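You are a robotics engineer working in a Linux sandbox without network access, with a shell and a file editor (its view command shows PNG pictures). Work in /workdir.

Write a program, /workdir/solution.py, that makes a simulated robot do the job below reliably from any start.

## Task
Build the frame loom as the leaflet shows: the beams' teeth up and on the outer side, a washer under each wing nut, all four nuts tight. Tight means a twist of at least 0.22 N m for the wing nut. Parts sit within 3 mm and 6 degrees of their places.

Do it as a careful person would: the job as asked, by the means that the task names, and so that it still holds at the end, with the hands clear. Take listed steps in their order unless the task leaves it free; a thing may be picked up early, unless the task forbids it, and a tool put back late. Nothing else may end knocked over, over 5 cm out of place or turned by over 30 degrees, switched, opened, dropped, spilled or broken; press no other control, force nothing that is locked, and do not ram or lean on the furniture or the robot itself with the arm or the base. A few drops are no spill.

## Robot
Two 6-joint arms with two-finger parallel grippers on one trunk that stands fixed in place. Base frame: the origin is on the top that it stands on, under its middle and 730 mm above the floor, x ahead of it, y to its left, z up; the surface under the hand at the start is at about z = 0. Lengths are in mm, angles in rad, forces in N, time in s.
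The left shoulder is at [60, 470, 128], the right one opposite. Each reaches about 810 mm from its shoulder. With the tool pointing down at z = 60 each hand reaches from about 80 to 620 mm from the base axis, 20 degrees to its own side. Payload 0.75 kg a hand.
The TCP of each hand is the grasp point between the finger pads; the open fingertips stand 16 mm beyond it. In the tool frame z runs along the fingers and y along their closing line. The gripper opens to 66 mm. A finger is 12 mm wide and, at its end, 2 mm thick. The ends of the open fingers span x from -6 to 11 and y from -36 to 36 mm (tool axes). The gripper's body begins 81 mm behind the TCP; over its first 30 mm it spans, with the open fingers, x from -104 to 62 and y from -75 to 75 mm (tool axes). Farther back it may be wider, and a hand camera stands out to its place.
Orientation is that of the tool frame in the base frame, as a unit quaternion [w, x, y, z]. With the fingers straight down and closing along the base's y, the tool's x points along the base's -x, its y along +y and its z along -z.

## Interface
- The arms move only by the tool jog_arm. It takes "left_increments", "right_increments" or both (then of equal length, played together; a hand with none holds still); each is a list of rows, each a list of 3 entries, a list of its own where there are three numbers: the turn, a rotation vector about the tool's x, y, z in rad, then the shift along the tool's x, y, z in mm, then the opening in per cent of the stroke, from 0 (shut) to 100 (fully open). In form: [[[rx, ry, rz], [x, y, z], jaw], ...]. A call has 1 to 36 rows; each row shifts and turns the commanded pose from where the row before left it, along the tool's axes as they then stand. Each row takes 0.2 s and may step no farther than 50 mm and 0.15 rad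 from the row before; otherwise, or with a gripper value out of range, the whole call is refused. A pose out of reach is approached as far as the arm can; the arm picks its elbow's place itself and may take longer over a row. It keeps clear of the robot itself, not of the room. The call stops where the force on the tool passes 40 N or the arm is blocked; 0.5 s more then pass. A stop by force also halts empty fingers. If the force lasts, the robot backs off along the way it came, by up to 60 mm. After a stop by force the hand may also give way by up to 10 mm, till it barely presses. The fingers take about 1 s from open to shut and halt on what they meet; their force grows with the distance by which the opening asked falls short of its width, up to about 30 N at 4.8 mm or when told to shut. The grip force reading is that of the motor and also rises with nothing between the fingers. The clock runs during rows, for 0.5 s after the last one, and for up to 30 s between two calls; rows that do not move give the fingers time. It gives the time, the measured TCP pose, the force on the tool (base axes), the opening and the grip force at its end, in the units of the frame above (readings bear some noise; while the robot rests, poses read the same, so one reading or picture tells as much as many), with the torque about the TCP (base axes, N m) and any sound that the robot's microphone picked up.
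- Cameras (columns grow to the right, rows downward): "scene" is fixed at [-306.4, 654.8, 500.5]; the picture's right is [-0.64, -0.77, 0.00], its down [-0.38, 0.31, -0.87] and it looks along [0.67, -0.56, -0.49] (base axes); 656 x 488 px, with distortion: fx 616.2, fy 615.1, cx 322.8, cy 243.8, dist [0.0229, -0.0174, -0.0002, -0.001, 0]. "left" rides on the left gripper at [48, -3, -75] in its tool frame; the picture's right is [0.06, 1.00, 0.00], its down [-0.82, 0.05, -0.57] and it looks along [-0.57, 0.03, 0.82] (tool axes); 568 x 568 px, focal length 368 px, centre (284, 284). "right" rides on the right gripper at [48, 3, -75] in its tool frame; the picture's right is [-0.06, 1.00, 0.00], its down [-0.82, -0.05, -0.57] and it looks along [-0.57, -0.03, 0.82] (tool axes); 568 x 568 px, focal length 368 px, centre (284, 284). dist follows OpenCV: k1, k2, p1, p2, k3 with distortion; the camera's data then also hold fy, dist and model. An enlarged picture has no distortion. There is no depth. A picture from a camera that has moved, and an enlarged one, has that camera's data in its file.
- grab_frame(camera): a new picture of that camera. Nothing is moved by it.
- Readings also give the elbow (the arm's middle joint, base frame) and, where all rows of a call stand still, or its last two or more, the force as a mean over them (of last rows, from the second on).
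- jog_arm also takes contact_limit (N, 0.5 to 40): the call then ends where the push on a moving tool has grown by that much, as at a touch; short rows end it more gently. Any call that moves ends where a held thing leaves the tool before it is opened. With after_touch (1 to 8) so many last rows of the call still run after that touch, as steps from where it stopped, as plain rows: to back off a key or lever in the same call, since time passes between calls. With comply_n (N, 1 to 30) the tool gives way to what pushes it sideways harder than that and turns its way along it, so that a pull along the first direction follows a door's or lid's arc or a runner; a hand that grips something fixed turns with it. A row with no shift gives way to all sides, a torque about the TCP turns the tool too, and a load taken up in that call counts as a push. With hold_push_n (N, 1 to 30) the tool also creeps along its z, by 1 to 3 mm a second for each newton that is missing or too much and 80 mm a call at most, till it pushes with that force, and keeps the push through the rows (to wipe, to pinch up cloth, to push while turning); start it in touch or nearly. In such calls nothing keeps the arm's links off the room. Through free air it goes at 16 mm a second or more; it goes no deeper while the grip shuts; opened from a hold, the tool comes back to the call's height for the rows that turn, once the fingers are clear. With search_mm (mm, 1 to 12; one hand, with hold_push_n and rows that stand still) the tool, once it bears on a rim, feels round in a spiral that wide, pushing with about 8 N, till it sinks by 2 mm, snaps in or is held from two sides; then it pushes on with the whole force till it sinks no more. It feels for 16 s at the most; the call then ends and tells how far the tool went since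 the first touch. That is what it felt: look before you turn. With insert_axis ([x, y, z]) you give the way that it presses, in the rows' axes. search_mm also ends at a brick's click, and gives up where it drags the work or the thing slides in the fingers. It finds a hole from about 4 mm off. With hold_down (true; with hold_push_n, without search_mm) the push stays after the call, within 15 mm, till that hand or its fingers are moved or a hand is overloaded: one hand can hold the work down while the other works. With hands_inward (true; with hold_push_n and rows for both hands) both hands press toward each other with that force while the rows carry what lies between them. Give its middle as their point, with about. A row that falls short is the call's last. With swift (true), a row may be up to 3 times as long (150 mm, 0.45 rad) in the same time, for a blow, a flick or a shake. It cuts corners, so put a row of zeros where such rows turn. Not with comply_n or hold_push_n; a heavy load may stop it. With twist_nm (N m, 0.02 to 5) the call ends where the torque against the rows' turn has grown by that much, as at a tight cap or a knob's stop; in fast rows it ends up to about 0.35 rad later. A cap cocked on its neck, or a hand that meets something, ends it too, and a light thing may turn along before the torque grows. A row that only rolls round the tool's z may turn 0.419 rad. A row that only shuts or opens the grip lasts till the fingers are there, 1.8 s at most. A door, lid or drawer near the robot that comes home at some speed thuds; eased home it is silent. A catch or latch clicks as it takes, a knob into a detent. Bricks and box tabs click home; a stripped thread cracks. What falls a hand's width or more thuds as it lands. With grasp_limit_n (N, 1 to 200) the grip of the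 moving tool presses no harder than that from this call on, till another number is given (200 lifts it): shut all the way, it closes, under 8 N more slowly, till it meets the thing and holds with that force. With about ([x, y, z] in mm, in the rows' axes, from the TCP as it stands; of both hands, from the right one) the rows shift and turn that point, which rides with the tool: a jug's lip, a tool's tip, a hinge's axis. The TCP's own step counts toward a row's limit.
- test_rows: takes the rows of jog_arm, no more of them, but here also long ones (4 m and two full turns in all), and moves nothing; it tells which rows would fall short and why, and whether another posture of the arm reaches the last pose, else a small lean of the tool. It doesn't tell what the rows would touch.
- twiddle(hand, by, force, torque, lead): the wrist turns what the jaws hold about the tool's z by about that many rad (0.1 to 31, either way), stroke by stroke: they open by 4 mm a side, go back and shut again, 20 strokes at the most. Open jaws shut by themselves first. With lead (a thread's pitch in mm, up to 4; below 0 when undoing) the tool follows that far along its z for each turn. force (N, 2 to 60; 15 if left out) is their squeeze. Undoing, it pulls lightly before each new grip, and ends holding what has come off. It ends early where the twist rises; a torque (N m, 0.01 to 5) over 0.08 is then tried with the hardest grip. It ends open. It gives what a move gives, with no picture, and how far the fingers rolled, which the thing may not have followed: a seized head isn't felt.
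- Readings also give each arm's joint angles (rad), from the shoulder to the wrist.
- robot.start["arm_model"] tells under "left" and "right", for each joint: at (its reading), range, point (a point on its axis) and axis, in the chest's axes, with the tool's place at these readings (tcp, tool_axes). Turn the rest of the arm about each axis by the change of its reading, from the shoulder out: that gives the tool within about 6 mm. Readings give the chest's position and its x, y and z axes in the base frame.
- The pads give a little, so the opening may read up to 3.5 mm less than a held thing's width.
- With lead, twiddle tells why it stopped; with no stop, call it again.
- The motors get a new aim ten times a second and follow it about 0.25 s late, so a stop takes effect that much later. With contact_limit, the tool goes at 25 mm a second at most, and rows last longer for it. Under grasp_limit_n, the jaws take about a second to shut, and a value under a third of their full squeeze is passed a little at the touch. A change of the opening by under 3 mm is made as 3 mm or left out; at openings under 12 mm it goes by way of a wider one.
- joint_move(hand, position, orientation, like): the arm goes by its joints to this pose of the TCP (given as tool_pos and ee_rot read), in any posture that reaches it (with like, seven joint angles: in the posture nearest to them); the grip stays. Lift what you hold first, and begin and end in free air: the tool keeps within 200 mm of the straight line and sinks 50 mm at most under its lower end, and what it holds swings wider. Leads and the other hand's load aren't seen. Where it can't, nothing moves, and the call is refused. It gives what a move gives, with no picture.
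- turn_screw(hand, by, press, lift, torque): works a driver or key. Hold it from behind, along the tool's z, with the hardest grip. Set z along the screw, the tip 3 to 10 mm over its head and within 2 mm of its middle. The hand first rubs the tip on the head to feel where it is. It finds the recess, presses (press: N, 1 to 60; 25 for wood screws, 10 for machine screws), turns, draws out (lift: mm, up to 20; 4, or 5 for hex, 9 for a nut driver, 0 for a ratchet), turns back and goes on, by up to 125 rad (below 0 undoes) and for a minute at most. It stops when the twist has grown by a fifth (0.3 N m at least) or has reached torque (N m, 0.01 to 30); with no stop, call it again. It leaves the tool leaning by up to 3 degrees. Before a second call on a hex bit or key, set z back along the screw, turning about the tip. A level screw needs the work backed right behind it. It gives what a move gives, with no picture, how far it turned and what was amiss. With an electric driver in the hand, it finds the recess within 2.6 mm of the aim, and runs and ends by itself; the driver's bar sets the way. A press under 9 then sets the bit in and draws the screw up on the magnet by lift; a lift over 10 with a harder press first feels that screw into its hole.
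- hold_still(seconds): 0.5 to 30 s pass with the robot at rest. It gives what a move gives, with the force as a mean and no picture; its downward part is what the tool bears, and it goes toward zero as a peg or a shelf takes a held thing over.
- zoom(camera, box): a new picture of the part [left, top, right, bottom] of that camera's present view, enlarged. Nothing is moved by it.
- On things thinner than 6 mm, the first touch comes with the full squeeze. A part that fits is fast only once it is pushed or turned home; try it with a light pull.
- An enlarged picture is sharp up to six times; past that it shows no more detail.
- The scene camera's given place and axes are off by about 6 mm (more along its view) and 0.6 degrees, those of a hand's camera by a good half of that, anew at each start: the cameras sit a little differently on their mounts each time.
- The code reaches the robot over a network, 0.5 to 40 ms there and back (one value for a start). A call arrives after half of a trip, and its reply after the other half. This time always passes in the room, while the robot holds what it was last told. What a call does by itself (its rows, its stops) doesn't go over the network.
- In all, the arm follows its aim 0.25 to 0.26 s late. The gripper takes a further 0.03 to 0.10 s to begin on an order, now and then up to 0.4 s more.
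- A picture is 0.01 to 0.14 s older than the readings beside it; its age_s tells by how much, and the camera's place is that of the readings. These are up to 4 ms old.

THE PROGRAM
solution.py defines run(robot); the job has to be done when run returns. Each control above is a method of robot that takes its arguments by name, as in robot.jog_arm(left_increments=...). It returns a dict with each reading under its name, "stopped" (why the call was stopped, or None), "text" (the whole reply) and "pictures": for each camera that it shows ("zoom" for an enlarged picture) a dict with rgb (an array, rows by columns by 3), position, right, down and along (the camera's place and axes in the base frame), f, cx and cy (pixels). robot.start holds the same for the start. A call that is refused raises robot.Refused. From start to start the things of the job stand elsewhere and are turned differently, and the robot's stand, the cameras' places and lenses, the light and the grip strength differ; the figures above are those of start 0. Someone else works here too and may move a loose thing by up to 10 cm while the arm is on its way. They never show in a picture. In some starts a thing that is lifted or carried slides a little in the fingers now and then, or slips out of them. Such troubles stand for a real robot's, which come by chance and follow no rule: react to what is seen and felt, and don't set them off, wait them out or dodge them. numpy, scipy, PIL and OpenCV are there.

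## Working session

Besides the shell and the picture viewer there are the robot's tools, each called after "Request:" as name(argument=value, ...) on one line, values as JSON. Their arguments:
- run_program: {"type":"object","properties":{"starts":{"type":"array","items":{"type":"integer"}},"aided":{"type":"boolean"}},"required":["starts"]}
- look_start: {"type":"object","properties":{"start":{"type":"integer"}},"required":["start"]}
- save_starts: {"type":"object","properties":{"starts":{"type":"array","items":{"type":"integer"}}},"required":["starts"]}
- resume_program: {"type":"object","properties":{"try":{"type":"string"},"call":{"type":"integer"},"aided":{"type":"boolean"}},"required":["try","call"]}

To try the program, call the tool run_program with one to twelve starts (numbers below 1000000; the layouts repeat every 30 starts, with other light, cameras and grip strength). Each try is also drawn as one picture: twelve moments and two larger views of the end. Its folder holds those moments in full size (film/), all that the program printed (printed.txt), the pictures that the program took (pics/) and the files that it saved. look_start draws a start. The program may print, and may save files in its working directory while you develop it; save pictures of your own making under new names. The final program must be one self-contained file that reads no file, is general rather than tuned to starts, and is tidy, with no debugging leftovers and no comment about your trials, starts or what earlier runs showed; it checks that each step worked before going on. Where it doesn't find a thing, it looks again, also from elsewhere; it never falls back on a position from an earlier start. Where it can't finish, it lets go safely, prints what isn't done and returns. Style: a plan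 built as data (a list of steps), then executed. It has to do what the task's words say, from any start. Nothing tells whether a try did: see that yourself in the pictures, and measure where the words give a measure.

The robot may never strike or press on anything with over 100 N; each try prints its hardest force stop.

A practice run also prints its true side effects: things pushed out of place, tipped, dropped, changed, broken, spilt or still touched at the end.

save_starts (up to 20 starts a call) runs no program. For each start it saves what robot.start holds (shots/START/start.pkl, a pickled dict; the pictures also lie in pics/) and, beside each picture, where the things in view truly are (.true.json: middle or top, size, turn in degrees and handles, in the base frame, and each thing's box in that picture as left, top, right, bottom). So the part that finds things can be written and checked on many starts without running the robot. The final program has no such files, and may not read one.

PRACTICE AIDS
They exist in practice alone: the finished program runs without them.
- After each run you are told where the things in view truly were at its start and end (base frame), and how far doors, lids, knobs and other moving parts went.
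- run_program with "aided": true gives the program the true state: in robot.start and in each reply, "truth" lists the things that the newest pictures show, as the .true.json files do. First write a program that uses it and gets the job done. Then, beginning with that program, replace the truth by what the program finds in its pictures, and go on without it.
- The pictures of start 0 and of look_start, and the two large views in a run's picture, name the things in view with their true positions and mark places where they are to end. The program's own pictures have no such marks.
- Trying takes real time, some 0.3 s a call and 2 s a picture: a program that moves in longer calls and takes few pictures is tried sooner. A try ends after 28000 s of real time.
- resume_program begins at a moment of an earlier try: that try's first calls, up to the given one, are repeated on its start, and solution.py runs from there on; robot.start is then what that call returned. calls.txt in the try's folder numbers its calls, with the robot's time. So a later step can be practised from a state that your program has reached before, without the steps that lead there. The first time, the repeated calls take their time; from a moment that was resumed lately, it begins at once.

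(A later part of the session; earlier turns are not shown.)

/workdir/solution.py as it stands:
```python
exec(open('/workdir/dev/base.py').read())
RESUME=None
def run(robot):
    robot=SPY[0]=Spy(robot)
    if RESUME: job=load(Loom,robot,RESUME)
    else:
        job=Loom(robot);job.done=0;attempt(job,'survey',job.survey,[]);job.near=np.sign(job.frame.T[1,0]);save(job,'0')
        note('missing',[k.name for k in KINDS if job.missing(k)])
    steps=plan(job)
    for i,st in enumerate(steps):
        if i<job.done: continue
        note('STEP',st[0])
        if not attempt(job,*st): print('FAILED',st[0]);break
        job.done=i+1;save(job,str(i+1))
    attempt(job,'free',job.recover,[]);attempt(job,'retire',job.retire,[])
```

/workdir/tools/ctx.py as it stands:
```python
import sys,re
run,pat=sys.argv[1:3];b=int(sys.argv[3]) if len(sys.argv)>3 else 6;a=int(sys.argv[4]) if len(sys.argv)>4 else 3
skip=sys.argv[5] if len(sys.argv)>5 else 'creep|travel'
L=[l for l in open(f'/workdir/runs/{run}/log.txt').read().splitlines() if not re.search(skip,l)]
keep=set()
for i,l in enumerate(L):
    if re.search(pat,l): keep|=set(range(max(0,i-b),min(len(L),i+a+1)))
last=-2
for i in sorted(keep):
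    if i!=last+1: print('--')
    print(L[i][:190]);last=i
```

```bash
cd /workdir && python3 tools/ctx.py 051_start94 "TROUBLE washer" 9 8 "creep|travel" | cut -c1-170; echo; python3 tools/ctx.py 051_start98 "TROUBLE washer" 7 8 "creep|travel" | cut -c1-170; echo;  python3 tools/ctx.py 051_start95 "no free way" 4 4 "creep" | cut -c1-170; for s in 90 94 95; do python3 tools/ctx.py 051_start$s "on its bolt" 5 0 "creep" | cut -c1-150; done
```

```text
--
246 t357 in hand (2.7 -0.4 27.9|-179.8 0.5 -3.7)
255 t365 fit washer share 1.00 firm 1.00 267 [0.45 1.61 -0.07 -0.05 -0.13 0.00]
260 t371 ALIGN 0.52 0.56
260 t371 grip error (0.6 -0.0 -0.6|0.2 -0.1 0.2)
261 t372 opening 16.90 18
266 t378 fit washer share 0.51 firm 0.40 96 [0.44 1.12 -0.01 -1.14 0.56 -0.00]
268 t378 fit washer share 0.86 firm 0.70 165 [-0.21 -0.67 0.91 3.73 -2.01 -0.01]
268 t378 in hand (1.1 -0.3 15.4|93.3 91.4 56.7)
270 t380 fit heddle block share 0.99 firm 0.98 365 [0.84 -1.47 0.17 0.19 0.13 0.03]
270 t380 TROUBLE washer 1 the way leads out of reach 
276 t385 fit washer share 0.84 firm 0.78 159 [-0.21 -0.60 -0.40 0.73 0.20 0.17]
276 t385 in hand (1.8 -0.2 15.4|92.5 91.0 56.8)
285 t397 fit washer share 1.00 firm 1.00 267 [0.18 1.97 -0.09 -0.06 -0.19 0.00]
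290 t402 ALIGN 0.50 -0.02
290 t402 grip error (0.0 0.6 0.0|0.3 -0.3 0.0)
291 t403 opening 16.90 18
296 t409 fit washer share 0.74 firm 0.60 137 [0.34 0.16 -0.01 -4.92 2.58 0.01]
296 t409 in hand (3.8 -0.3 12.8|-125.0 -125.0 8.1)
--
474 t619 MOVE heddle block left [282.88 -7.02 20.08] -> (282.0 -6.0 0.0|-0.0 0.0 19.2)
477 t628 fit heddle block share 0.90 firm 0.66 294 [-0.14 0.67 0.25 -0.07 -0.04 0.69]
482 t634 ALIGN 1.47 -1.51
482 t634 grip error (0.5 1.2 1.5|-0.2 0.7 0.2)
483 t634 opening 18.90 20
488 t638 fit heddle block share 0.87 firm 0.79 225 [-0.56 -0.07 0.11 -0.49 1.07 0.03]
488 t638 in hand (2.1 -0.1 26.4|179.9 -0.0 2.7)
498 t655 fit washer share 0.07 firm 0.04 17 [0.30 -1.31 -0.00 -0.00 0.00 -0.00]
501 t656 found washer (354.2 -5.1 0.0|-0.0 0.1 64.4) 0.97 0.95 166 False [0.09 -1.25 -8.97] 
501 t656 TROUBLE washer 4 the washer is not where it was 
509 t668 fit washer share 1.00 firm 1.00 268 [-0.34 -0.71 -0.13 -0.30 0.13 0.00]
514 t674 ALIGN 0.35 3.24
514 t674 grip error (0.3 0.2 -3.2|0.2 -0.0 0.0)
515 t675 opening 16.10 18
519 t678 fit washer share 0.77 firm 0.65 141 [-0.05 0.12 -0.08 -4.19 0.51 0.02]
519 t678 in hand (1.7 0.1 16.6|-0.0 -176.0 -0.3)
520 t678 fit frame share 0.77 firm 0.72 109 [-0.09 0.36 1.30 0.32 -0.45 0.03]
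525 t684 ALIGN 1.72 -3.05

--
360 t499 PECK washer (0, 0) 2.51 [0.30 0.90 6.80]
362 t500 fit washer share 0.19 firm 0.27 9 [0.92 1.10 0.04 -0.47 0.41 -0.03]
364 t500 fit washer share 0.72 firm 0.75 26 [0.19 0.19 -0.36 0.06 0.42 -0.00]
365 t500 fit frame share 0.94 firm 0.89 58 [-0.11 -0.12 0.04 -0.03 0.11 -0.11]
365 t500 CENTRED [1.66 0.32 -2.83]
369 t503 fit washer share 0.20 firm 0.27 9 [0.37 0.54 0.02 -0.64 0.59 -0.03]
371 t503 fit washer share 0.60 firm 0.64 26 [0.01 0.23 -0.38 0.00 -0.71 -0.00]
371 t503 TROUBLE washer 3 the washer does not lie well in the hand 
377 t510 doubt wing nut 0.70 0.47 0.19
377 t510 doubt wing nut 0.72 0.58 0.93
377 t510 found wing nut (404.7 -199.8 14.0|88.3 13.5 -30.8) 0.77 0.70 20 True [9.25 1.79 -0.99] 
378 t510 found washer (215.0 74.2 36.0|0.1 0.2 -56.1) 0.84 0.79 123 False [9.23 -3.27 35.93] 
381 t514 fit washer share 0.90 firm 0.87 224 [-0.04 0.09 -0.10 0.04 0.12 -0.00]
386 t520 ALIGN 1.82 3.61
386 t520 grip error (-1.0 -1.3 -3.6|0.3 -0.4 -0.2)
387 t521 opening 16.90 18

--
951 t1291 ALIGN 0.12 0.42
951 t1291 grip error (0.1 0.1 -0.4|0.1 -0.3 0.1)
952 t1292 opening 9.00 10
952 t1292 travel left (254.2 -90.9 39.2|-24.8 -174.5 5.8) room -inf 0
952 t1292 TROUBLE wing nut 4 there is no free way to a place 
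954 t1294 travel left (128.9 25.3 39.2|25.0 -175.6 7.2) room 14.00 1
958 t1297 fit wing nut share 0.88 firm 0.67 68 [-0.86 1.14 1.10 -7.86 -0.10 4.14]
958 t1297 in hand (-14.3 -2.7 8.5|-45.0 96.7 -92.2)
964 t1303 MOVE wing nut left [138.90 17.71 7.00] -> (254.3 -50.5 7.0|78.6 -52.2 -52.2)
--
974 t1316 ALIGN 0.96 0.95
974 t1316 grip error (-0.7 0.6 -1.0|0.0 -0.2 0.3)
975 t1318 opening 32.70 35
975 t1318 travel left (241.6 -59.4 39.0|-159.0 -32.1 6.8) room -inf 0
975 t1318 TROUBLE wing nut 4 there is no free way to a place 
977 t1320 travel left (136.7 11.1 39.0|-147.4 -71.1 12.9) room 14.00 1
981 t1322 fit wing nut share 0.96 firm 0.93 273 [-0.09 0.15 -0.60 -0.04 1.91 0.94]
981 t1322 in hand (15.4 0.0 10.8|-81.8 -60.3 80.9)
987 t1328 MOVE wing nut left [138.30 17.30 7.00] -> (237.1 -64.8 7.0|72.7 63.7 63.7)
--
1074 t1581 travel left (431.6 95.1 86.5|-125.9 128.6 0.0) room 14.00 3
1080 t1592 ALIGN 2.01 -1.27
1082 t1594 STROKE [-3.14 -1.63 40.89] -133.43 12.70 0.06
1086 t1601 FOLLOW 0.73 193 (5.1 -0.0 -0.7|-0.2 0.5 0.5)
1088 t1603 STROKE [0.54 -0.59 36.95] -133.26 15.60 0.01
1088 t1603 TROUBLE wing nut 4 the fingers missed the wing nut on its bolt 
--
794 t1078 FOLLOW 0.37 104 (1.6 2.6 -2.5|4.2 0.5 21.3)
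797 t1082 ALIGN 0.53 1.03
799 t1084 STROKE [-2.07 0.01 42.94] -153.96 12.30 0.09
803 t1092 FOLLOW 0.13 36 (-0.3 -1.3 -3.5|0.4 -0.0 -28.9)
805 t1095 STROKE [2.99 -0.18 44.52] -154.30 2.20 0.05
805 t1095 TROUBLE wing nut 2 the fingers missed the wing nut on its bolt 
--
1046 t1422 travel left (368.1 51.4 86.5|119.0 -135.1 -0.0) room 14.00 3
1052 t1434 ALIGN 1.44 -0.78
1054 t1435 STROKE [-2.56 -0.35 41.43] -135.96 13.00 0.06
1058 t1442 FOLLOW 0.84 224 (-4.4 0.2 -0.5|0.2 -0.8 2.0)
1060 t1445 STROKE [0.81 -0.36 36.23] -135.61 15.80 0.08
1060 t1445 TROUBLE wing nut 4 the fingers missed the wing nut on its bolt 
--
596 t813 FOLLOW 0.80 211 (2.2 0.8 -4.7|-0.1 0.3 24.5)
599 t816 ALIGN 1.59 -1.96
601 t818 STROKE [0.23 1.84 39.21] -129.25 12.30 0.09
605 t826 FOLLOW 0.79 210 (0.8 2.8 -5.1|-0.1 0.6 24.0)
607 t828 STROKE [0.86 0.02 36.74] -128.72 16.80 0.03
607 t828 TROUBLE wing nut 1 the fingers missed the wing nut on its bolt 
```

```bash
cd /workdir && sed -n '/STEP wing nut 4/,/STEP lease/p' runs/051_start95/log.txt | grep -E "MOVE|STAND|DRAG|TROUBLE|found|opening|travel left|fit wing" | cut -c1-150 | head -50
```

```text
942 t1280 MOVE wing nut left [144.01 11.33 6.99] -> (266.6 -99.4 7.0|76.4 -56.8 -56.8)
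942 t1280 travel left (135.1 17.8 62.2|20.7 -178.8 0.0) room 14.00 3
946 t1285 fit wing nut share 0.80 firm 0.78 201 [-0.21 0.75 -0.40 -4.56 -12.00 1.34]
952 t1292 opening 9.00 10
952 t1292 travel left (254.2 -90.9 39.2|-24.8 -174.5 5.8) room -inf 0
952 t1292 TROUBLE wing nut 4 there is no free way to a place 
954 t1294 travel left (128.9 25.3 39.2|25.0 -175.6 7.2) room 14.00 1
958 t1297 fit wing nut share 0.88 firm 0.67 68 [-0.86 1.14 1.10 -7.86 -0.10 4.14]
964 t1303 MOVE wing nut left [138.90 17.71 7.00] -> (254.3 -50.5 7.0|78.6 -52.2 -52.2)
964 t1303 travel left (135.2 12.8 62.0|161.2 80.1 0.0) room 14.00 2
969 t1310 fit wing nut share 0.65 firm 0.60 175 [0.01 1.90 -0.35 -10.47 -14.79 -1.24]
975 t1318 opening 32.70 35
975 t1318 travel left (241.6 -59.4 39.0|-159.0 -32.1 6.8) room -inf 0
975 t1318 TROUBLE wing nut 4 there is no free way to a place 
977 t1320 travel left (136.7 11.1 39.0|-147.4 -71.1 12.9) room 14.00 1
981 t1322 fit wing nut share 0.96 firm 0.93 273 [-0.09 0.15 -0.60 -0.04 1.91 0.94]
987 t1328 MOVE wing nut left [138.30 17.30 7.00] -> (237.1 -64.8 7.0|72.7 63.7 63.7)
987 t1328 travel left (145.9 3.1 62.0|132.5 121.9 0.0) room 14.00 1
990 t1331 fit wing nut share 0.71 firm 0.72 187 [-2.87 -0.81 0.02 -4.23 -0.17 -6.31]
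996 t1338 opening 7.80 10
996 t1338 travel left (253.9 -52.4 36.5|38.4 -171.6 2.4) room 14.00 2
1001 t1346 fit wing nut share 0.97 firm 0.96 265 [-0.91 -1.02 1.40 16.57 7.79 3.07]
1007 t1353 STAND wing nut right 36.00 16.00 grip 1 [250.39 -65.10 7.00] -> (219.5 -54.0 1.9|12.6 12.6 89.4)
1007 t1353 travel left (260.0 470.0 230.0|0.1 -180.0 0.0) room 14.00 1
1011 t1361 fit wing nut share 0.90 firm 0.87 208 [0.31 1.51 -0.08 20.33 2.74 0.82]
1011 t1361 TROUBLE wing nut 4 there is no room to take the wing nut 
1014 t1364 MOVE wing nut right [247.70 -63.14 6.30] -> (249.0 -101.5 7.0|70.8 66.9 66.9)
1018 t1368 fit wing nut share 0.68 firm 0.68 176 [0.66 0.30 0.09 -16.28 -5.63 -1.85]
1024 t1376 opening 8.70 10
1029 t1378 fit wing nut share 0.69 firm 0.64 159 [0.58 1.11 -1.16 6.94 -1.48 -3.35]
1035 t1385 STAND wing nut right 36.00 22.37 grip 3 [261.90 -113.61 7.00] -> (306.5 26.6 2.6|-8.4 31.5 164.1)
1038 t1388 fit wing nut share 0.89 firm 0.85 226 [-1.24 -3.25 -0.41 1.91 1.09 4.15]
1044 t1395 opening 8.70 10
1049 t1403 fit wing nut share 0.67 firm 0.53 185 [-1.84 -0.19 1.67 -5.67 9.94 3.80]
1056 t1413 travel left (306.5 27.5 62.7|179.6 -12.0 0.0) room 14.00 2
1060 t1422 fit wing nut share 0.82 firm 0.76 221 [-0.44 -2.05 0.08 1.34 -0.12 -179.87]
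1060 t1422 TROUBLE wing nut 4 there is no room to take the wing nut 
1063 t1425 MOVE wing nut left [306.62 25.33 9.08] -> (294.0 30.0 0.0|0.0 0.0 172.5)
1063 t1425 travel left (293.3 23.9 71.1|135.3 118.7 0.0) room 14.00 1
1066 t1429 fit wing nut share 0.71 firm 0.68 205 [-0.06 -0.40 -0.54 1.26 0.49 179.47]
1072 t1436 opening 0.00 10
1074 t1438 TROUBLE wing nut 4 the fingers missed the wing nut 
1077 t1440 MOVE wing nut left [306.56 24.93 8.54] -> (294.0 30.0 0.0|-0.0 -0.0 171.9)
1077 t1440 travel left (306.1 21.8 69.5|135.9 118.0 0.0) room 14.00 1
1080 t1442 fit wing nut share 0.65 firm 0.62 186 [2.55 -0.39 -0.13 -1.38 -0.69 -179.36]
1086 t1450 opening 33.60 35
1086 t1450 travel left (293.8 27.9 46.5|-135.7 -117.8 0.6) room 14.00 1
1091 t1452 fit wing nut share 0.89 firm 0.78 252 [-0.07 0.83 0.21 0.88 0.45 0.19]
1097 t1459 travel left (294.7 30.6 62.7|11.4 179.6 0.0) room 14.00 2
1102 t1464 fit wing nut share 0.76 firm 0.70 200 [-0.57 -0.06 -0.31 0.38 5.77 0.14]
```

```bash
cd /workdir && ls && wc -l src/*.py && cat tools/build.py && cat src/80_plan.py
```

```text
dev
pics
runs
shots
solution.py
src
start0
tmp
tools
    92 src/10_geometry.py
   124 src/20_shapes.py
   193 src/25_parts.py
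   299 src/30_vision.py
   324 src/40_arm.py
   317 src/50_bench.py
   506 src/60_hands.py
   436 src/70_loom.py
    51 src/80_plan.py
  2342 total
import glob,re,ast,sys
text=''.join(open(f).read() for f in sorted(glob.glob('/workdir/src/[1-8]*.py')))
lines=[l for l in text.split('\n') if not re.match(r'\s*(note\(|TRACE)',l)]
text='\n'.join(lines).rstrip('\n')+'\n'
ast.parse(text)
assert 'TRACE' not in text and 'truth' not in text and 'robot.last' not in text and '__import__' not in text
open(sys.argv[1] if len(sys.argv)>1 else '/workdir/solution.py','w').write(text)
print(len(text.split('\n')),'lines; longest',max(map(len,text.split('\n'))))


# ---------------------------------------------------------------- the plan

TRIES = 30


def plan(job):
    """The leaflet's steps, as (what is to be done, action, arguments)."""
    near, every = np.sign(job.frame.T[1, 0]), range(0, 360, 30)
    beams = [Seat(WARP_BEAM, 130 * end, 0, RAIL, [90 - 90 * end], BOLT_TOP - RAIL) for end in (near, -near)]
    washers = [Seat(WASHER, x, y, BEAM_TOP, every, BOLT_TOP - BEAM_TOP) for x, y in BOLTS]
    nuts = [Seat(NUT, x, y, BEAM_TOP + 1.6, every, BOLT_TOP - BEAM_TOP - 1.6) for x, y in BOLTS]
    stick = Seat(STICK, -60, 0, RAIL, [0, 180], PEG_TOP - RAIL)
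    blocks = [Seat(BLOCK, 25, y, RAIL, [0, 180], PEG_TOP - RAIL) for y in (-85, 85)]
    bar = Seat(BAR, 25, 0, RAIL + 20, [0, 180], 16, blocks)
    return [('first warp beam', job.mount, beams[:1]),
            ('frame within reach', job.draw_frame, []),
            ('second warp beam', job.mount, beams[1:]),
            *[('washer %d' % (i + 1), job.mount, [seat]) for i, seat in enumerate(washers)],
            *[('wing nut %d' % (i + 1), job.tighten, [seat]) for i, seat in enumerate(nuts)],
            ('lease stick', job.mount, [stick]),
            *[('heddle block %d' % (i + 1), job.mount, [seat]) for i, seat in enumerate(blocks)],
            ('heddle bar', job.mount, [bar])]


def attempt(job, name, action, arguments):
    """Does one step, setting things right and trying anew where it fails; tells whether it got done."""
    for tried in range(TRIES):
        try:
            if tried:
                job.recover()
            action(*arguments)
            return True
        except Exception as trouble:
            print('%s: %s' % (name, trouble))
            note('TROUBLE', name, trouble, '' if isinstance(trouble, (Trouble, Stopped)) else __import__('traceback').format_exc())
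    return False


def run(robot):
    job = Loom(robot)
    undone = ['finding the frame']
    if attempt(job, 'looking round', job.survey, []):
        steps = plan(job)
        while steps and attempt(job, *steps[0]):
            steps.pop(0)
        undone = [name for name, _, _ in steps]
    attempt(job, 'freeing the hands', job.recover, [])
    attempt(job, 'drawing back', job.retire, [])
    print('Not done: ' + ', '.join(undone) if undone else 'The loom is built.')
```

```bash
cd /workdir && cat src/60_hands.py
```

```text
# ---------------------------------------------------------------- reaching and looking

# x, y (mirrored for the right arm), z; heading, pitch and roll of the hand in degrees
HIGH_STATIONS = [(326, 133, 361, 155, 30, 0), (433, 257, 311, -155, 35, 0), (326, 377, 341, -155, 30, 0),
                 (189, 205, 312, -155, 25, 0), (176, 109, 295, 90, 15, 0), (337, 220, 325, 0, 0, 0),
                 (350, 550, 330, 155, 35, 0), (250, 470, 340, 30, 10, 0)]
LOW_STATIONS = [(390, 190, 205, -55, 5, 10), (340, 150, 205, 60, 0, -10), (300, 230, 140, 0, -15, 0),
                (290, 110, 160, 40, 15, 15), (320, 140, 150, -25, -5, -18), (410, 240, 125, 70, 10, 0),
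                (410, 230, 125, -75, 10, 0), (250, 130, 125, 20, -20, 0)]
PARKED = (260, 470, 230, 0, 0, 0)


class Trouble(Exception):
    """Something did not go as planned; the step looks again and tries anew."""


def pointing(p, yaw, pitch=0.0, roll=0.0):
    """A pose of the tool with the fingers down; at yaw 0 its camera is on the robot's side."""
    return pose(rot_z(yaw) @ np.diag([-1.0, 1, -1]) @ rot_y(pitch) @ rot_x(roll), p)


def heading(arm, point):
    return np.arctan2(point[1] - arm.shoulder[1, 3], point[0] - arm.shoulder[0, 3])


def station(arm, x, y, z, yaw, pitch, roll):
    side = 1 if arm.side == 'left' else -1
    return pointing((x, side * y, z), heading(arm, (x, side * y)) + side * rad(yaw), rad(pitch), side * rad(roll))


def strain(arm, *poses):
    """How awkward the worst of the poses is for the arm; infinite out of reach."""
    worst = 0.0
    for q in map(arm.solve, poses):
        if q is None or q[4] < 0.3 or q[2] < 0.6 or abs(q[5]) > 2.9:
            return np.inf
        forearm = apply(arm.shoulder, np.linspace(*(chain(q)[i][:3, 3] for i in (2, 4)), 8))
        if norm(forearm[:, :2], axis=1).min() < 85:
            return np.inf
        worst = max(worst, 4 * max(0, 1.1 - q[2]) + max(0, abs(q[5]) - 2.2) + 2 * max(0, 0.7 - q[4]) + 0.5 * abs(q[3]))
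    return worst


class Eyes(Bench):
    """Takes the two hands and their cameras round among the things."""

    def __init__(self, robot):
        super().__init__()
        self.robot = robot
        self.left, self.right = self.arms = Arm(robot, 'left'), Arm(robot, 'right')

    def room(self, arm, T, jaw, most):
        """How near the hand at T, and what it holds, come to the other things."""
        most = self.clearance(hand_shape(round(jaw)), T, [arm.held], most)
        return self.clearance(arm.held.shape, T @ arm.held.local, [arm.held], most) if arm.held else most

    def over(self, arm, T, height):
        """Joint angles for T lifted till all of the hand is at this height, and drawn in if need be."""
        low = min([lowest(hand_shape(STROKE), T)] + ([lowest(arm.held.shape, T @ arm.held.local)] if arm.held else []))
        inward = -rot_z(heading(arm, T[:3, 3])) @ EX
        for back in range(0, 200, 15):
            q = arm.solve(shift(*(back * inward + max(0, height - low) * EZ)) @ T, 0.3)
            if q is not None and q[2] > 0.55:
                return q
        return None

    def travel(self, arm, T, jaw=None):
        """Takes the hand to T, over whatever lies between; the other hand makes way first."""
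        if norm(T[:2, 3] - station(arm, *PARKED)[:2, 3]) > 1:
            self.park(self.left if arm is self.right else self.right)
        goal = arm.solve(T)
        widest, routes = max(arm.opening, jaw or 0), []
        middle = [station(arm, 320, 240, 20, 0, 0, 0)]
        for height, via in ((30, []), (62, []), (85, []), (110, []), (85, middle), (140, []), (140, middle), (220, middle)):
            stops = [arm.q] + [self.over(arm, P, height) for P in (arm.T, *via, T)] + [goal]
            if all(q is not None for q in stops):
                way = [arm.tool_at(q) for a, b in zip(stops[1:], stops[2:-1]) for q in joint_steps(a, b, 20)]
                room = min(min(self.room(arm, P, widest, 14), lowest(hand_shape(STROKE), P)) for P in way)
                routes.append((room, stops))
                if room >= 14:
                    break
        room, stops = max(routes, key=lambda route: route[0], default=(-np.inf, None))
        note('travel', arm.side, T, 'room', room, len(routes))
        if room <= 0 and room < self.room(arm, arm.T, widest, 2) - 2:
            raise Trouble('there is no free way to a place')
        for a, b in zip(stops, stops[1:]):
            if abs(a - b).max() > 0.004:
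                arm.swing(b, jaw=jaw if a is not stops[0] else None)
        if jaw is not None and arm.jaw != jaw:
            arm.grip(jaw)

    def park(self, arm):
        if norm(arm.T[:2, 3] - station(arm, *PARKED)[:2, 3]) > 60:
            self.travel(arm, station(arm, *PARKED))

    def survey(self):
        """Calibrates both arms on the things while looking round, and finds all the things."""
        views = []
        for arm in self.arms:
            arm.jump(arm.solve(station(arm, *PARKED)))
        for arm, marks in zip(self.arms, ((FRAME, STICK, BAR), (BOARD, FRAME, STICK))):
            own = []
            for stop in HIGH_STATIONS + LOW_STATIONS:
                arm.swing(arm.solve(station(arm, *stop)), jaw=STROKE)
                arm.rest()
                own.append(arm.look())
            arm.swing(arm.solve(station(arm, *PARKED)))
            self.sight_fingers(arm, own)
            for view in own:
                self.sight_marks(arm, view, marks)
            views += [(arm, view) for view in own]
        views = [arm.place(view) for arm, view in views]
        if not self.all(LEAFLET):
            self.find_leaflet(views)
        self.gather(views)
        if self.missing(FRAME):
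            raise Trouble('the frame is not to be found')

    def lookouts(self, point):
        """Poses from which a camera sees the table round the point, then those that take in all of it."""
        near = []
        for arm, yaw in product(self.arms, range(-150, 151, 50)):
            T = pointing((0, 0, 0), heading(arm, point) + rad(yaw), rad(20))
            T = shift(point[0], point[1]) @ T @ arm.mount @ shift(z=-270) @ inv(arm.mount)
            if strain(arm, T) < 1.5 and self.room(arm, T, STROKE, 30) >= 30:
                near.append((strain(arm, T) + abs(yaw) / 200, arm, T))
        near = [way[1:] for way in sorted(near, key=lambda way: way[0])]
        return near[:5:2] + [(arm, station(arm, *stop)) for stops in (HIGH_STATIONS, LOW_STATIONS)
                             for arm in self.arms for stop in stops]

    def review(self, arm):
        """Brings what is known up to date with a picture from where the hand is."""
        arm.rest()
        view = arm.look()
        self.doubt(view)
        self.gather([view])
        self.gather([view], BEARERS)
        if self.missing(WASHER):
            self.pry(arm, view)

    def pry(self, arm, view):
        """Enlarges the specks in the view: a washer that has fallen may look as dull as the table, or stand on edge."""
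        def odds(speck):
            point = view.ground(speck[1], 10)
            return speck[0] * on_bench(point) / (1 + min([norm(point - p) for p in lasts] + [300]) / 80)

        lasts = [washer.middle for washer in self.all(WASHER) if washer.lost]
        for speck in sorted(specks(view, self.featureless(view)), key=odds, reverse=True)[:5]:
            if self.missing(WASHER) and odds(speck) > 0:
                point = view.ground(speck[1], 10)
                for f in self.detect_washer(arm.look([point], 24), point):
                    self.admit(WASHER, f)

    def search(self, kind):
        """Looks round till all things of the kind are known."""
        lost = [thing for thing in self.all(kind) if thing.lost]
        lookouts = self.lookouts(lost[0].middle if lost else (300, 0))
        first = len(lost[0].missed_at) % 3 if lost else 0
        for arm, T in lookouts[first:] + lookouts[:first]:
            if not self.missing(kind):
                return
            if not arm.held:
                self.travel(arm, T, STROKE)
                self.review(arm)
        for thing in lost:
            thing.tried['search'] += thing.lost

    def inspect(self, things):
        """Looks at each of the things anew, from near by."""
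        for thing in things:
            arm, T = self.lookouts(thing.middle)[thing.tried[None] % 3]
            thing.tried[None] += 1
            self.travel(arm, T, STROKE)
            self.locate(arm, thing)

    def fit(self, thing, view, guesses, spread, mm):
        """Corrects the thing's pose by a picture; tells whether it was there."""
        f = best_fit(thing.shape, guesses, spread, view, mm, self.blockers(thing))
        note('fit', view, thing, f)
        if f.share < 0.55 or f.firm < (0.15 if thing.kind is FRAME else 0.35) or f.count < 30:
            return False
        thing.attach(thing.parent, f.T)
        return True

    def locate(self, arm, thing):
        """Measures a thing that lies under the hand."""
        kind, was = thing.kind, thing.T
        up, tilt = (4, 6) if thing.propped else {WASHER: (0.1, 0.3), NUT: (0.3, 4)}.get(kind, (1, 0.3))
        spread = spread_of(4, up, tilt, 0.01 if kind is WASHER and not thing.propped else 5)
        arm.rest()
        view, guesses = arm.look(apply(was, thing.shape.tips), 10), [was]
        if kind is NUT:
            level = self.level_at(kind, view, view.pixels(thing.middle)[0])
            rests, free = kind.rests + kind.tumbles * thing.fell, self.unexplained(view, thing, BEARERS)
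            guesses = match(view, kind, rests, thing.middle, free, level) or guesses
            guesses += [was] * thing.propped
        if not self.fit(thing, view, guesses, spread, 5):
            thing.lost = True
            thing.missed_at.append(was)
            self.review(arm)
            raise Trouble('the %s is not where it was' % kind.name)
        if kind is NUT and thing.T[:3, 0] @ was[:3, 0] < 0:
            thing.local = thing.local @ flat(0, 0, np.pi)
        if thing.T[2, 2] > np.cos(rad(8)) and not thing.propped:
            thing.local = pose(squared(thing.T), thing.T[:3, 3])
        if norm(gap(was, thing.T) / [20, 20, 20, 0.45, 0.45, 0.45]) > 1:
            thing.fell = True
            raise Trouble('the %s does not lie as it seemed to' % kind.name)

    def locate_held(self, arm):
        """Measures how the thing lies in the fingers, in which it may have slid; tells whether it was made out."""
        thing, axes = arm.held, np.kron(np.eye(2), arm.T[:3, :3])
        deep, roll, spin = {WASHER: (0.15, 1, 0.01), NUT: (2, 3, 5), BLOCK: (2, 0.5, 1)}.get(thing.kind, (2, 0.1, 1))
        tight = axes @ np.diag(np.r_[2, 0.4, deep, rad([roll, 4, spin])] ** 2) @ axes.T
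        loose = axes @ np.diag(np.r_[8, 0.6, 4, rad([2 + roll, 15, 2 * spin])] ** 2) @ axes.T

        def glance(rim):
            return arm.look(apply(thing.T, thing.shape.tips), rim)

        if not self.fit(thing, glance(3), [thing.T], tight, 3.5):
            view, was = glance(20), thing.T
            slid = [nudge(was, axes @ np.r_[x, 0, 0, 0, rad(pitch), 0]) for x in (0, -8, 8) for pitch in (0, -20, 20)]
            if thing.kind is NUT:
                pad = apply(inv(was) @ arm.T, PAD[:3, 3])
                slid += [was @ shift(*pad) @ flat(0, 0, rad(turn)) @ shift(*-pad) for turn in (-36, -18, 18, 36)]
            thing.attach(arm, best_fit(thing.shape, slid, loose, view, 9).T)
            if not self.fit(thing, glance(3), [thing.T], loose, 3.5):
                thing.attach(arm, was)
                return False
        note('in hand', thing.local)
        return True


# ---------------------------------------------------------------- picking up and putting down

HOVER = 45.0
RELAY = np.array([270.0, 0, 0])


class Hold:
    """A way to take a thing: the arm, one of its kind's grips, which way round, and the hand's pitch."""

    def __init__(self, arm, thing, grip, sense, pitch, perched=False):
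        self.arm, self.thing, self.grip, self.sense, self.pitch, self.perched = arm, thing, grip, sense, pitch, perched
        self.key, self.jaw = (arm, grip, sense, np.sign(pitch)), grip.width + 14
        T = self.T
        self.cost = strain(arm, T, shift(z=HOVER) @ T) + abs(pitch) * 1.2
        self.rank = self.cost + 0.5 * grip.use + abs(grip.point[1]) / 150 + thing.tried[self.key]
        if thing.kind is WASHER:
            self.rank += 3 * abs(thing.T[2, :3] @ grip.axis)
        if thing.kind is NUT and not thing.upright:
            touches = apply(thing.T, grip.point + np.outer((-0.5, 0.5), grip.width * grip.axis))
            self.rank += 0.25 * max(0, lowest(thing.shape, thing.T) + 8 - touches[:, 2].min())

    @property
    def press(self):
        """How far the fingertips aim below the ground, to be sure of a washer that lies flat."""
        return 2.6 * (self.thing.kind is WASHER and not self.perched)

    @property
    def T(self):
        thing, place = self.thing, self.thing.T
        across = unit(self.sense * place[:3, :3] @ self.grip.axis * [1, 1, thing.kind is not NUT])
        down = unit(across * across[2] - EZ)
        R = np.c_[np.cross(across, down), across, down] @ rot_y(self.pitch)
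        T = pose(R, apply(place, self.grip.point)) @ inv(self.grip.pad)
        sunk = lowest(thing.shape, place) - lowest(hand_shape(self.grip.width + 4, False), T)
        if thing.kind is WASHER:
            return shift(z=(sunk - self.press) * (not self.perched)) @ T
        return shift(z=sunk + 1 if thing.kind is NUT and not thing.upright else max(0, sunk + 1)) @ T

    @property
    def local(self):
        return inv(self.T) @ self.thing.T


class Hands(Eyes):
    """Carries things from place to place."""

    def holds(self, arms, thing, use, pitches=(0,)):
        """The ways in which the arms reach the thing; the easy ones, and those not yet tried, first."""
        up, base = thing.T[2, :3], self.perch(thing)
        grips = [grip for grip in thing.kind.grips
                 if use in (grip.use, MOVING) and abs(up @ grip.axis) < 0.72 and up[0] * grip.point[0] > -6]
        if base:
            thing.local, grips = pose(base.T[:3, :3], thing.T[:3, 3]), grips[:1]
        ways = [Hold(arm, thing, grip, sense, rad(pitch), bool(base))
                for grip, arm, sense, pitch in product(grips, arms, (1, -1), pitches)]
        return sorted((hold for hold in ways if hold.cost < np.inf), key=lambda hold: hold.rank)

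    def admits(self, T, jaw, width, skip):
        """Whether there is room for the hand to come down to T and shut there."""
        hand = hand_shape(round(jaw))
        return apply(T, hand.tips)[hand.tips[:, 2] < -60, 2].min() > 8 and all(
            self.clearance(shape, shift(z=up) @ T, skip, 3) > 1.5
            for shape, up in ((hand, 2), (hand_shape(width), 2), (hand, 20), (hand, HOVER)))

    def fits_in(self, hold, skip=()):
        """Whether there is room for the hold, with the fingers opened a little less if need be."""
        for spare in (14, 9, 6):
            hold.jaw = hold.grip.width + spare
            if self.admits(shift(z=hold.press) @ hold.T, hold.jaw, hold.grip.width, [hold.thing, *skip]):
                return True
        return False

    def lower(self, arm, T, last=(6, 2, 0)):
        """Comes down on T in shorter and shorter steps, each of which corrects the one before."""
        arm.line(shift(z=13) @ T, 15)
        for up in last:
            arm.creep(shift(z=up) @ T, TIP)

    def align(self, arm, T, last, points, aside, up=np.inf):
        """Comes down on T, anew while these points of the hand end too far aside, or too high or low."""
        for tried in range(4):
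            if tried:
                arm.line(shift(z=21) @ T, 10)
            self.lower(arm, T, last)
            miss = apply(arm.T, points) - apply(T, points) - last[-1] * EZ
            note('ALIGN', norm(miss[:, :2], axis=1).max(), miss[:, 2].mean())
            if norm(miss[:, :2], axis=1).max() < aside and abs(miss[:, 2].mean()) < up:
                break

    def pick(self, hold):
        arm, thing, width = hold.arm, hold.thing, hold.grip.width
        thing.tried[hold.key] += 1
        self.travel(arm, shift(z=HOVER) @ hold.T, min(STROKE, width + 30))
        self.locate(arm, thing)
        if strain(arm, hold.T) == np.inf or not self.fits_in(hold):
            raise Trouble('there is no room to take the %s' % thing.kind.name)
        arm.line(shift(z=27) @ hold.T, jaw=hold.jaw)
        self.align(arm, hold.T, (6, 2, 0), [TIP], 2.5, 1.5 if hold.perched else np.inf)
        note('grip error', inv(hold.T) @ arm.T)
        arm.grip(0)
        note('opening', arm.opening, width)
        if not width - 4.5 < arm.opening < width + 1.5:
            arm.grip(hold.jaw)
            arm.line(shift(z=HOVER) @ arm.T)
            thing.lost = thing.propped
            raise Trouble('the fingers missed the %s' % thing.kind.name)
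        local = inv(arm.T) @ thing.T
        point, across = apply(local, hold.grip.point), local[:3, :3] @ hold.grip.axis
        turn = np.cross(across, EY) * np.sign(across[1]) * (thing.kind is not NUT)
        thing.parent, thing.local = arm, pose(rot(turn), point * [1, 0, 1]) @ shift(*-point) @ local
        arm.held, arm.width, thing.propped, thing.missed_at = thing, arm.opening, False, []

    def release(self, arm, parent=None, spare=12):
        thing, arm.held = arm.held, None
        thing.attach(parent, thing.T)
        arm.settle()
        arm.grip(min(STROKE, arm.opening + spare))
        if abs(arm.T[2, 1]) > 0.55:
            arm.line(arm.T @ shift(z=-25), 8)
        arm.line(shift(z=HOVER) @ arm.T, 20)

    def put(self, arm, place, base=None):
        """Sets what the hand holds down at this pose, on the table or on base."""
        thing = arm.held
        T = place @ inv(thing.local)
        back = T[:3, :3] @ [-0.35, 0, -1]
        vantage = shift(*22 * back / back[2]) @ T
        sees = base and strain(arm, vantage) < 2.5 and self.room(arm, vantage, arm.opening, 7) > 6
        self.travel(arm, vantage if sees else shift(z=22) @ T)
        arm.rest()
        self.locate_held(arm)
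        if base:
            on_base = inv(base.T) @ place
            self.locate(arm, base)
            place = base.T @ on_base
            arm.line(shift(z=20) @ place @ inv(thing.local))
            self.align(arm, place @ inv(thing.local), (6, 2, -0.5), [TIP], 1.1, 1.8)
        else:
            T = turned_like(place, thing.T) @ inv(thing.local)
            self.lower(arm, shift(z=max(0, -lowest(hand_shape(round(arm.width)), T)) - 1.2) @ T, (4, 0))
        self.release(arm)
        thing.attach(None, place if base else settled(thing.shape, thing.T))

    def carry(self, hold, place):
        """Picks the thing up and sets it down at this pose, but for a turn that it takes in the fingers."""
        hand = place @ inv(hold.local)
        self.pick(hold)
        self.put(hold.arm, turned_like(place, hand @ hold.thing.local))

    def berths(self, thing, attitude, near, reserved):
        """Free places for the thing in this attitude, at any yaw; those near the point and with much room first."""
        spare, shape = self.floor_plan(thing, reserved), thing.shape
        cells = np.stack(np.meshgrid(*[np.arange(*span, 12.0) for span in np.transpose(FLOOR)], 0), -1).reshape(-1, 3)
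        cells = cells[spare(cells) > 20]
        places = []
        for turn in range(-180, 180, 30):
            rest = grounded(shape, pose(rot_z(rad(turn)) @ attitude) @ shift(*-shape.middle))
            room = spare(cells[:, None] + apply(rest, shape.skin[::len(shape.skin) // 60 + 1])).min(1)
            cost = norm((cells - near)[:, :2], axis=1) + 3 * np.maximum(0, 28 - room) + abs(turn) / 6
            places += [(cost[i], cells[i], rest) for i in np.nonzero(room > 13)[0]]
        for _, cell, rest in sorted(places, key=lambda place: place[0])[:900]:
            yield shift(*cell) @ rest

    def berth(self, arm, thing, local, width, attitude, near, wanted, reserved=()):
        """The best of the berths at which the arm can set the thing down, held so, and which is wanted."""
        for place in self.berths(thing, attitude, near, reserved):
            T = place @ inv(local)
            if strain(arm, T, shift(z=HOVER) @ T) < 1.2:
                if wanted(Thing(thing.kind, settled(thing.shape, place))) and self.admits(T, width + 12, width, [thing]):
                    return place
        return None

    def move(self, thing, near, wanted, reserved=(), attitude=None):
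        """Takes the thing to a berth near the point; tells whether there was a way."""
        attitude = squared(thing.T) if attitude is None else attitude
        for hold in self.holds(self.arms, thing, MOVING, (0, -20, 20, -36, 36)):
            if hold.cost < 3.5 and self.fits_in(hold):
                place = self.berth(hold.arm, thing, hold.local, hold.grip.width, attitude, near, wanted, reserved)
                if place is not None:
                    note('MOVE', thing, hold.arm.side, thing.middle, '->', place)
                    self.carry(hold, place)
                    return True
        return False

    def slants(self, thing, skip=()):
        """Holds of a thing on its side by which it can be stood up, each with the attitude that it then gets."""
        ways = self.holds(self.arms, thing, TURNING, (-36, -29, 29, 36))
        for hold in sorted(ways, key=lambda hold: hold.rank - abs(hold.pitch) * 3):
            R = (pointing((0, 0, 0), 0) @ hold.local)[:3, :3]
            R = rot(unit(np.cross(R[:, 2], EZ)) * min(np.arccos(R[2, 2]), rad(38))) @ R
            if hold.cost < 2.2 and R[2, 2] > np.cos(rad(26 if thing.kind is NUT else 20)) and self.fits_in(hold, skip):
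                yield hold, R

    def stand_up(self, thing, near, wanted):
        """Sets a thing that lies on its side upright near the point; tells whether there was a way."""
        for hold, attitude in self.slants(thing):
            place = self.berth(hold.arm, thing, hold.local, hold.grip.width, attitude, near, wanted)
            if place is not None:
                note('STAND', thing, hold.arm.side, deg(hold.pitch), deg(np.arccos(attitude[2, 2])), 'grip', thing.kind.grips.index(hold.grip), apply(thing.T, hold.grip.point), '->', place)
                self.carry(hold, place)
                return True
        return False

    def roll_over(self, thing, near):
        """Sets a tumbled thing on an edge from which it falls nearer to upright; tells whether there was a way."""
        thing.lost = self.move(thing, near, lambda _: True, attitude=thing.kind.brink(thing.T))
        return thing.lost

    def ways_out(self, thing):
        """Shifts by which the thing slides freely to where it can be taken, short ones first, and where it ends."""
        def room(step, up):
            return self.clearance(thing.shape, shift(*step + up * EZ) @ thing.T, [thing], 2)

        least = room(np.zeros(3), 2) - 0.7
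        for far, angle in product((20, 35, 50, 70), range(0, 360, 30)):
            step = far * rot_z(rad(angle + 13 * thing.tried[None]))[:, 0]
            if all(room(step * part, 2) > least for part in np.linspace(0, 1, far // 4)):
                there = Thing(thing.kind, shift(*step) @ thing.T)
                if room(step, -2) > 0:
                    there.local = settled(thing.shape, there.T)
                if any(self.fits_in(hold, [thing]) for hold in self.holds(self.arms, there, MOVING) if hold.cost < 1.5):
                    yield step, there.T

    def drag(self, thing):
        """Draws a thing out of a tight place, with shut fingers on top of it; tells whether there was a way."""
        def touch(R, aside):
            T = pose(R, apply(thing.T, thing.kind.grips[0].point) + aside + 20 * EZ) @ shift(*-TIP)
            while thing.shape.distance(apply(inv(thing.T) @ T, tips), 1) > 0.2 and apply(T, TIP)[2] > 0:
                T = shift(z=-0.3) @ T
            return T

        tips = np.array([(x, y, 16) for x in np.linspace(-1.9, 8.2, 7) for y in (-3, 3)])
        for step, end in islice(self.ways_out(thing), 8):
            for pitch, aside, arm, yaw in product((0, -20, 20), (0, 4.5), self.arms, range(0, 360, 30)):
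                R = pointing((0, 0, 0), heading(arm, thing.middle) + rad(yaw), rad(pitch))[:3, :3]
                if strain(arm, *(pose(R, thing.middle + s) for s in (0, step, HOVER * EZ))) < 1.2:
                    T = touch(R, aside * unit(step))
                    if all(self.admits(shift(*step * part) @ T, 5, 5, [thing]) for part in (0, 0.3, 0.6, 1)):
                        note('DRAG', thing, arm.side, thing.middle, step)
                        self.travel(arm, shift(z=HOVER) @ T, 50)
                        self.locate(arm, thing)
                        T = shift(z=-2.5) @ touch(R, aside * unit(step))
                        arm.grip(5)
                        self.lower(arm, T)
                        arm.line(shift(*step) @ T, 4, learn=False)
                        arm.line(shift(z=HOVER) @ arm.T, 20)
                        thing.local = end
                        return True
        return False

    def set_aside(self, arm, near):
        thing = arm.held
        for attitude in squared(thing.T), (pointing((0, 0, 0), 0) @ thing.local)[:3, :3]:
            place = self.berth(arm, thing, thing.local, round(arm.width), attitude, near, lambda _: True)
            if place is not None:
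                return self.put(arm, place)
        raise Trouble('there is no room to set the %s down' % thing.kind.name)

    def empty(self, arm):
        """Lifts the hand clear after a mishap, and sets down what it may still hold."""
        thing = arm.held
        arm.settle()
        if thing and (thing.kind is FRAME or abs(arm.opening - arm.width) > 5):
            thing.attach(None, grounded(thing.shape, thing.T))
            arm.held, thing.lost = None, True
        if not arm.held:
            arm.grip(np.clip(arm.opening + 12, 26, STROKE))
        above = self.over(arm, arm.T, min(lowest(hand_shape(STROKE), arm.T) + 40, 75))
        arm.swing(arm.q - 0.15 * np.eye(6)[1] if above is None else above, 15)
        if arm.held:
            self.set_aside(arm, thing.middle)
```

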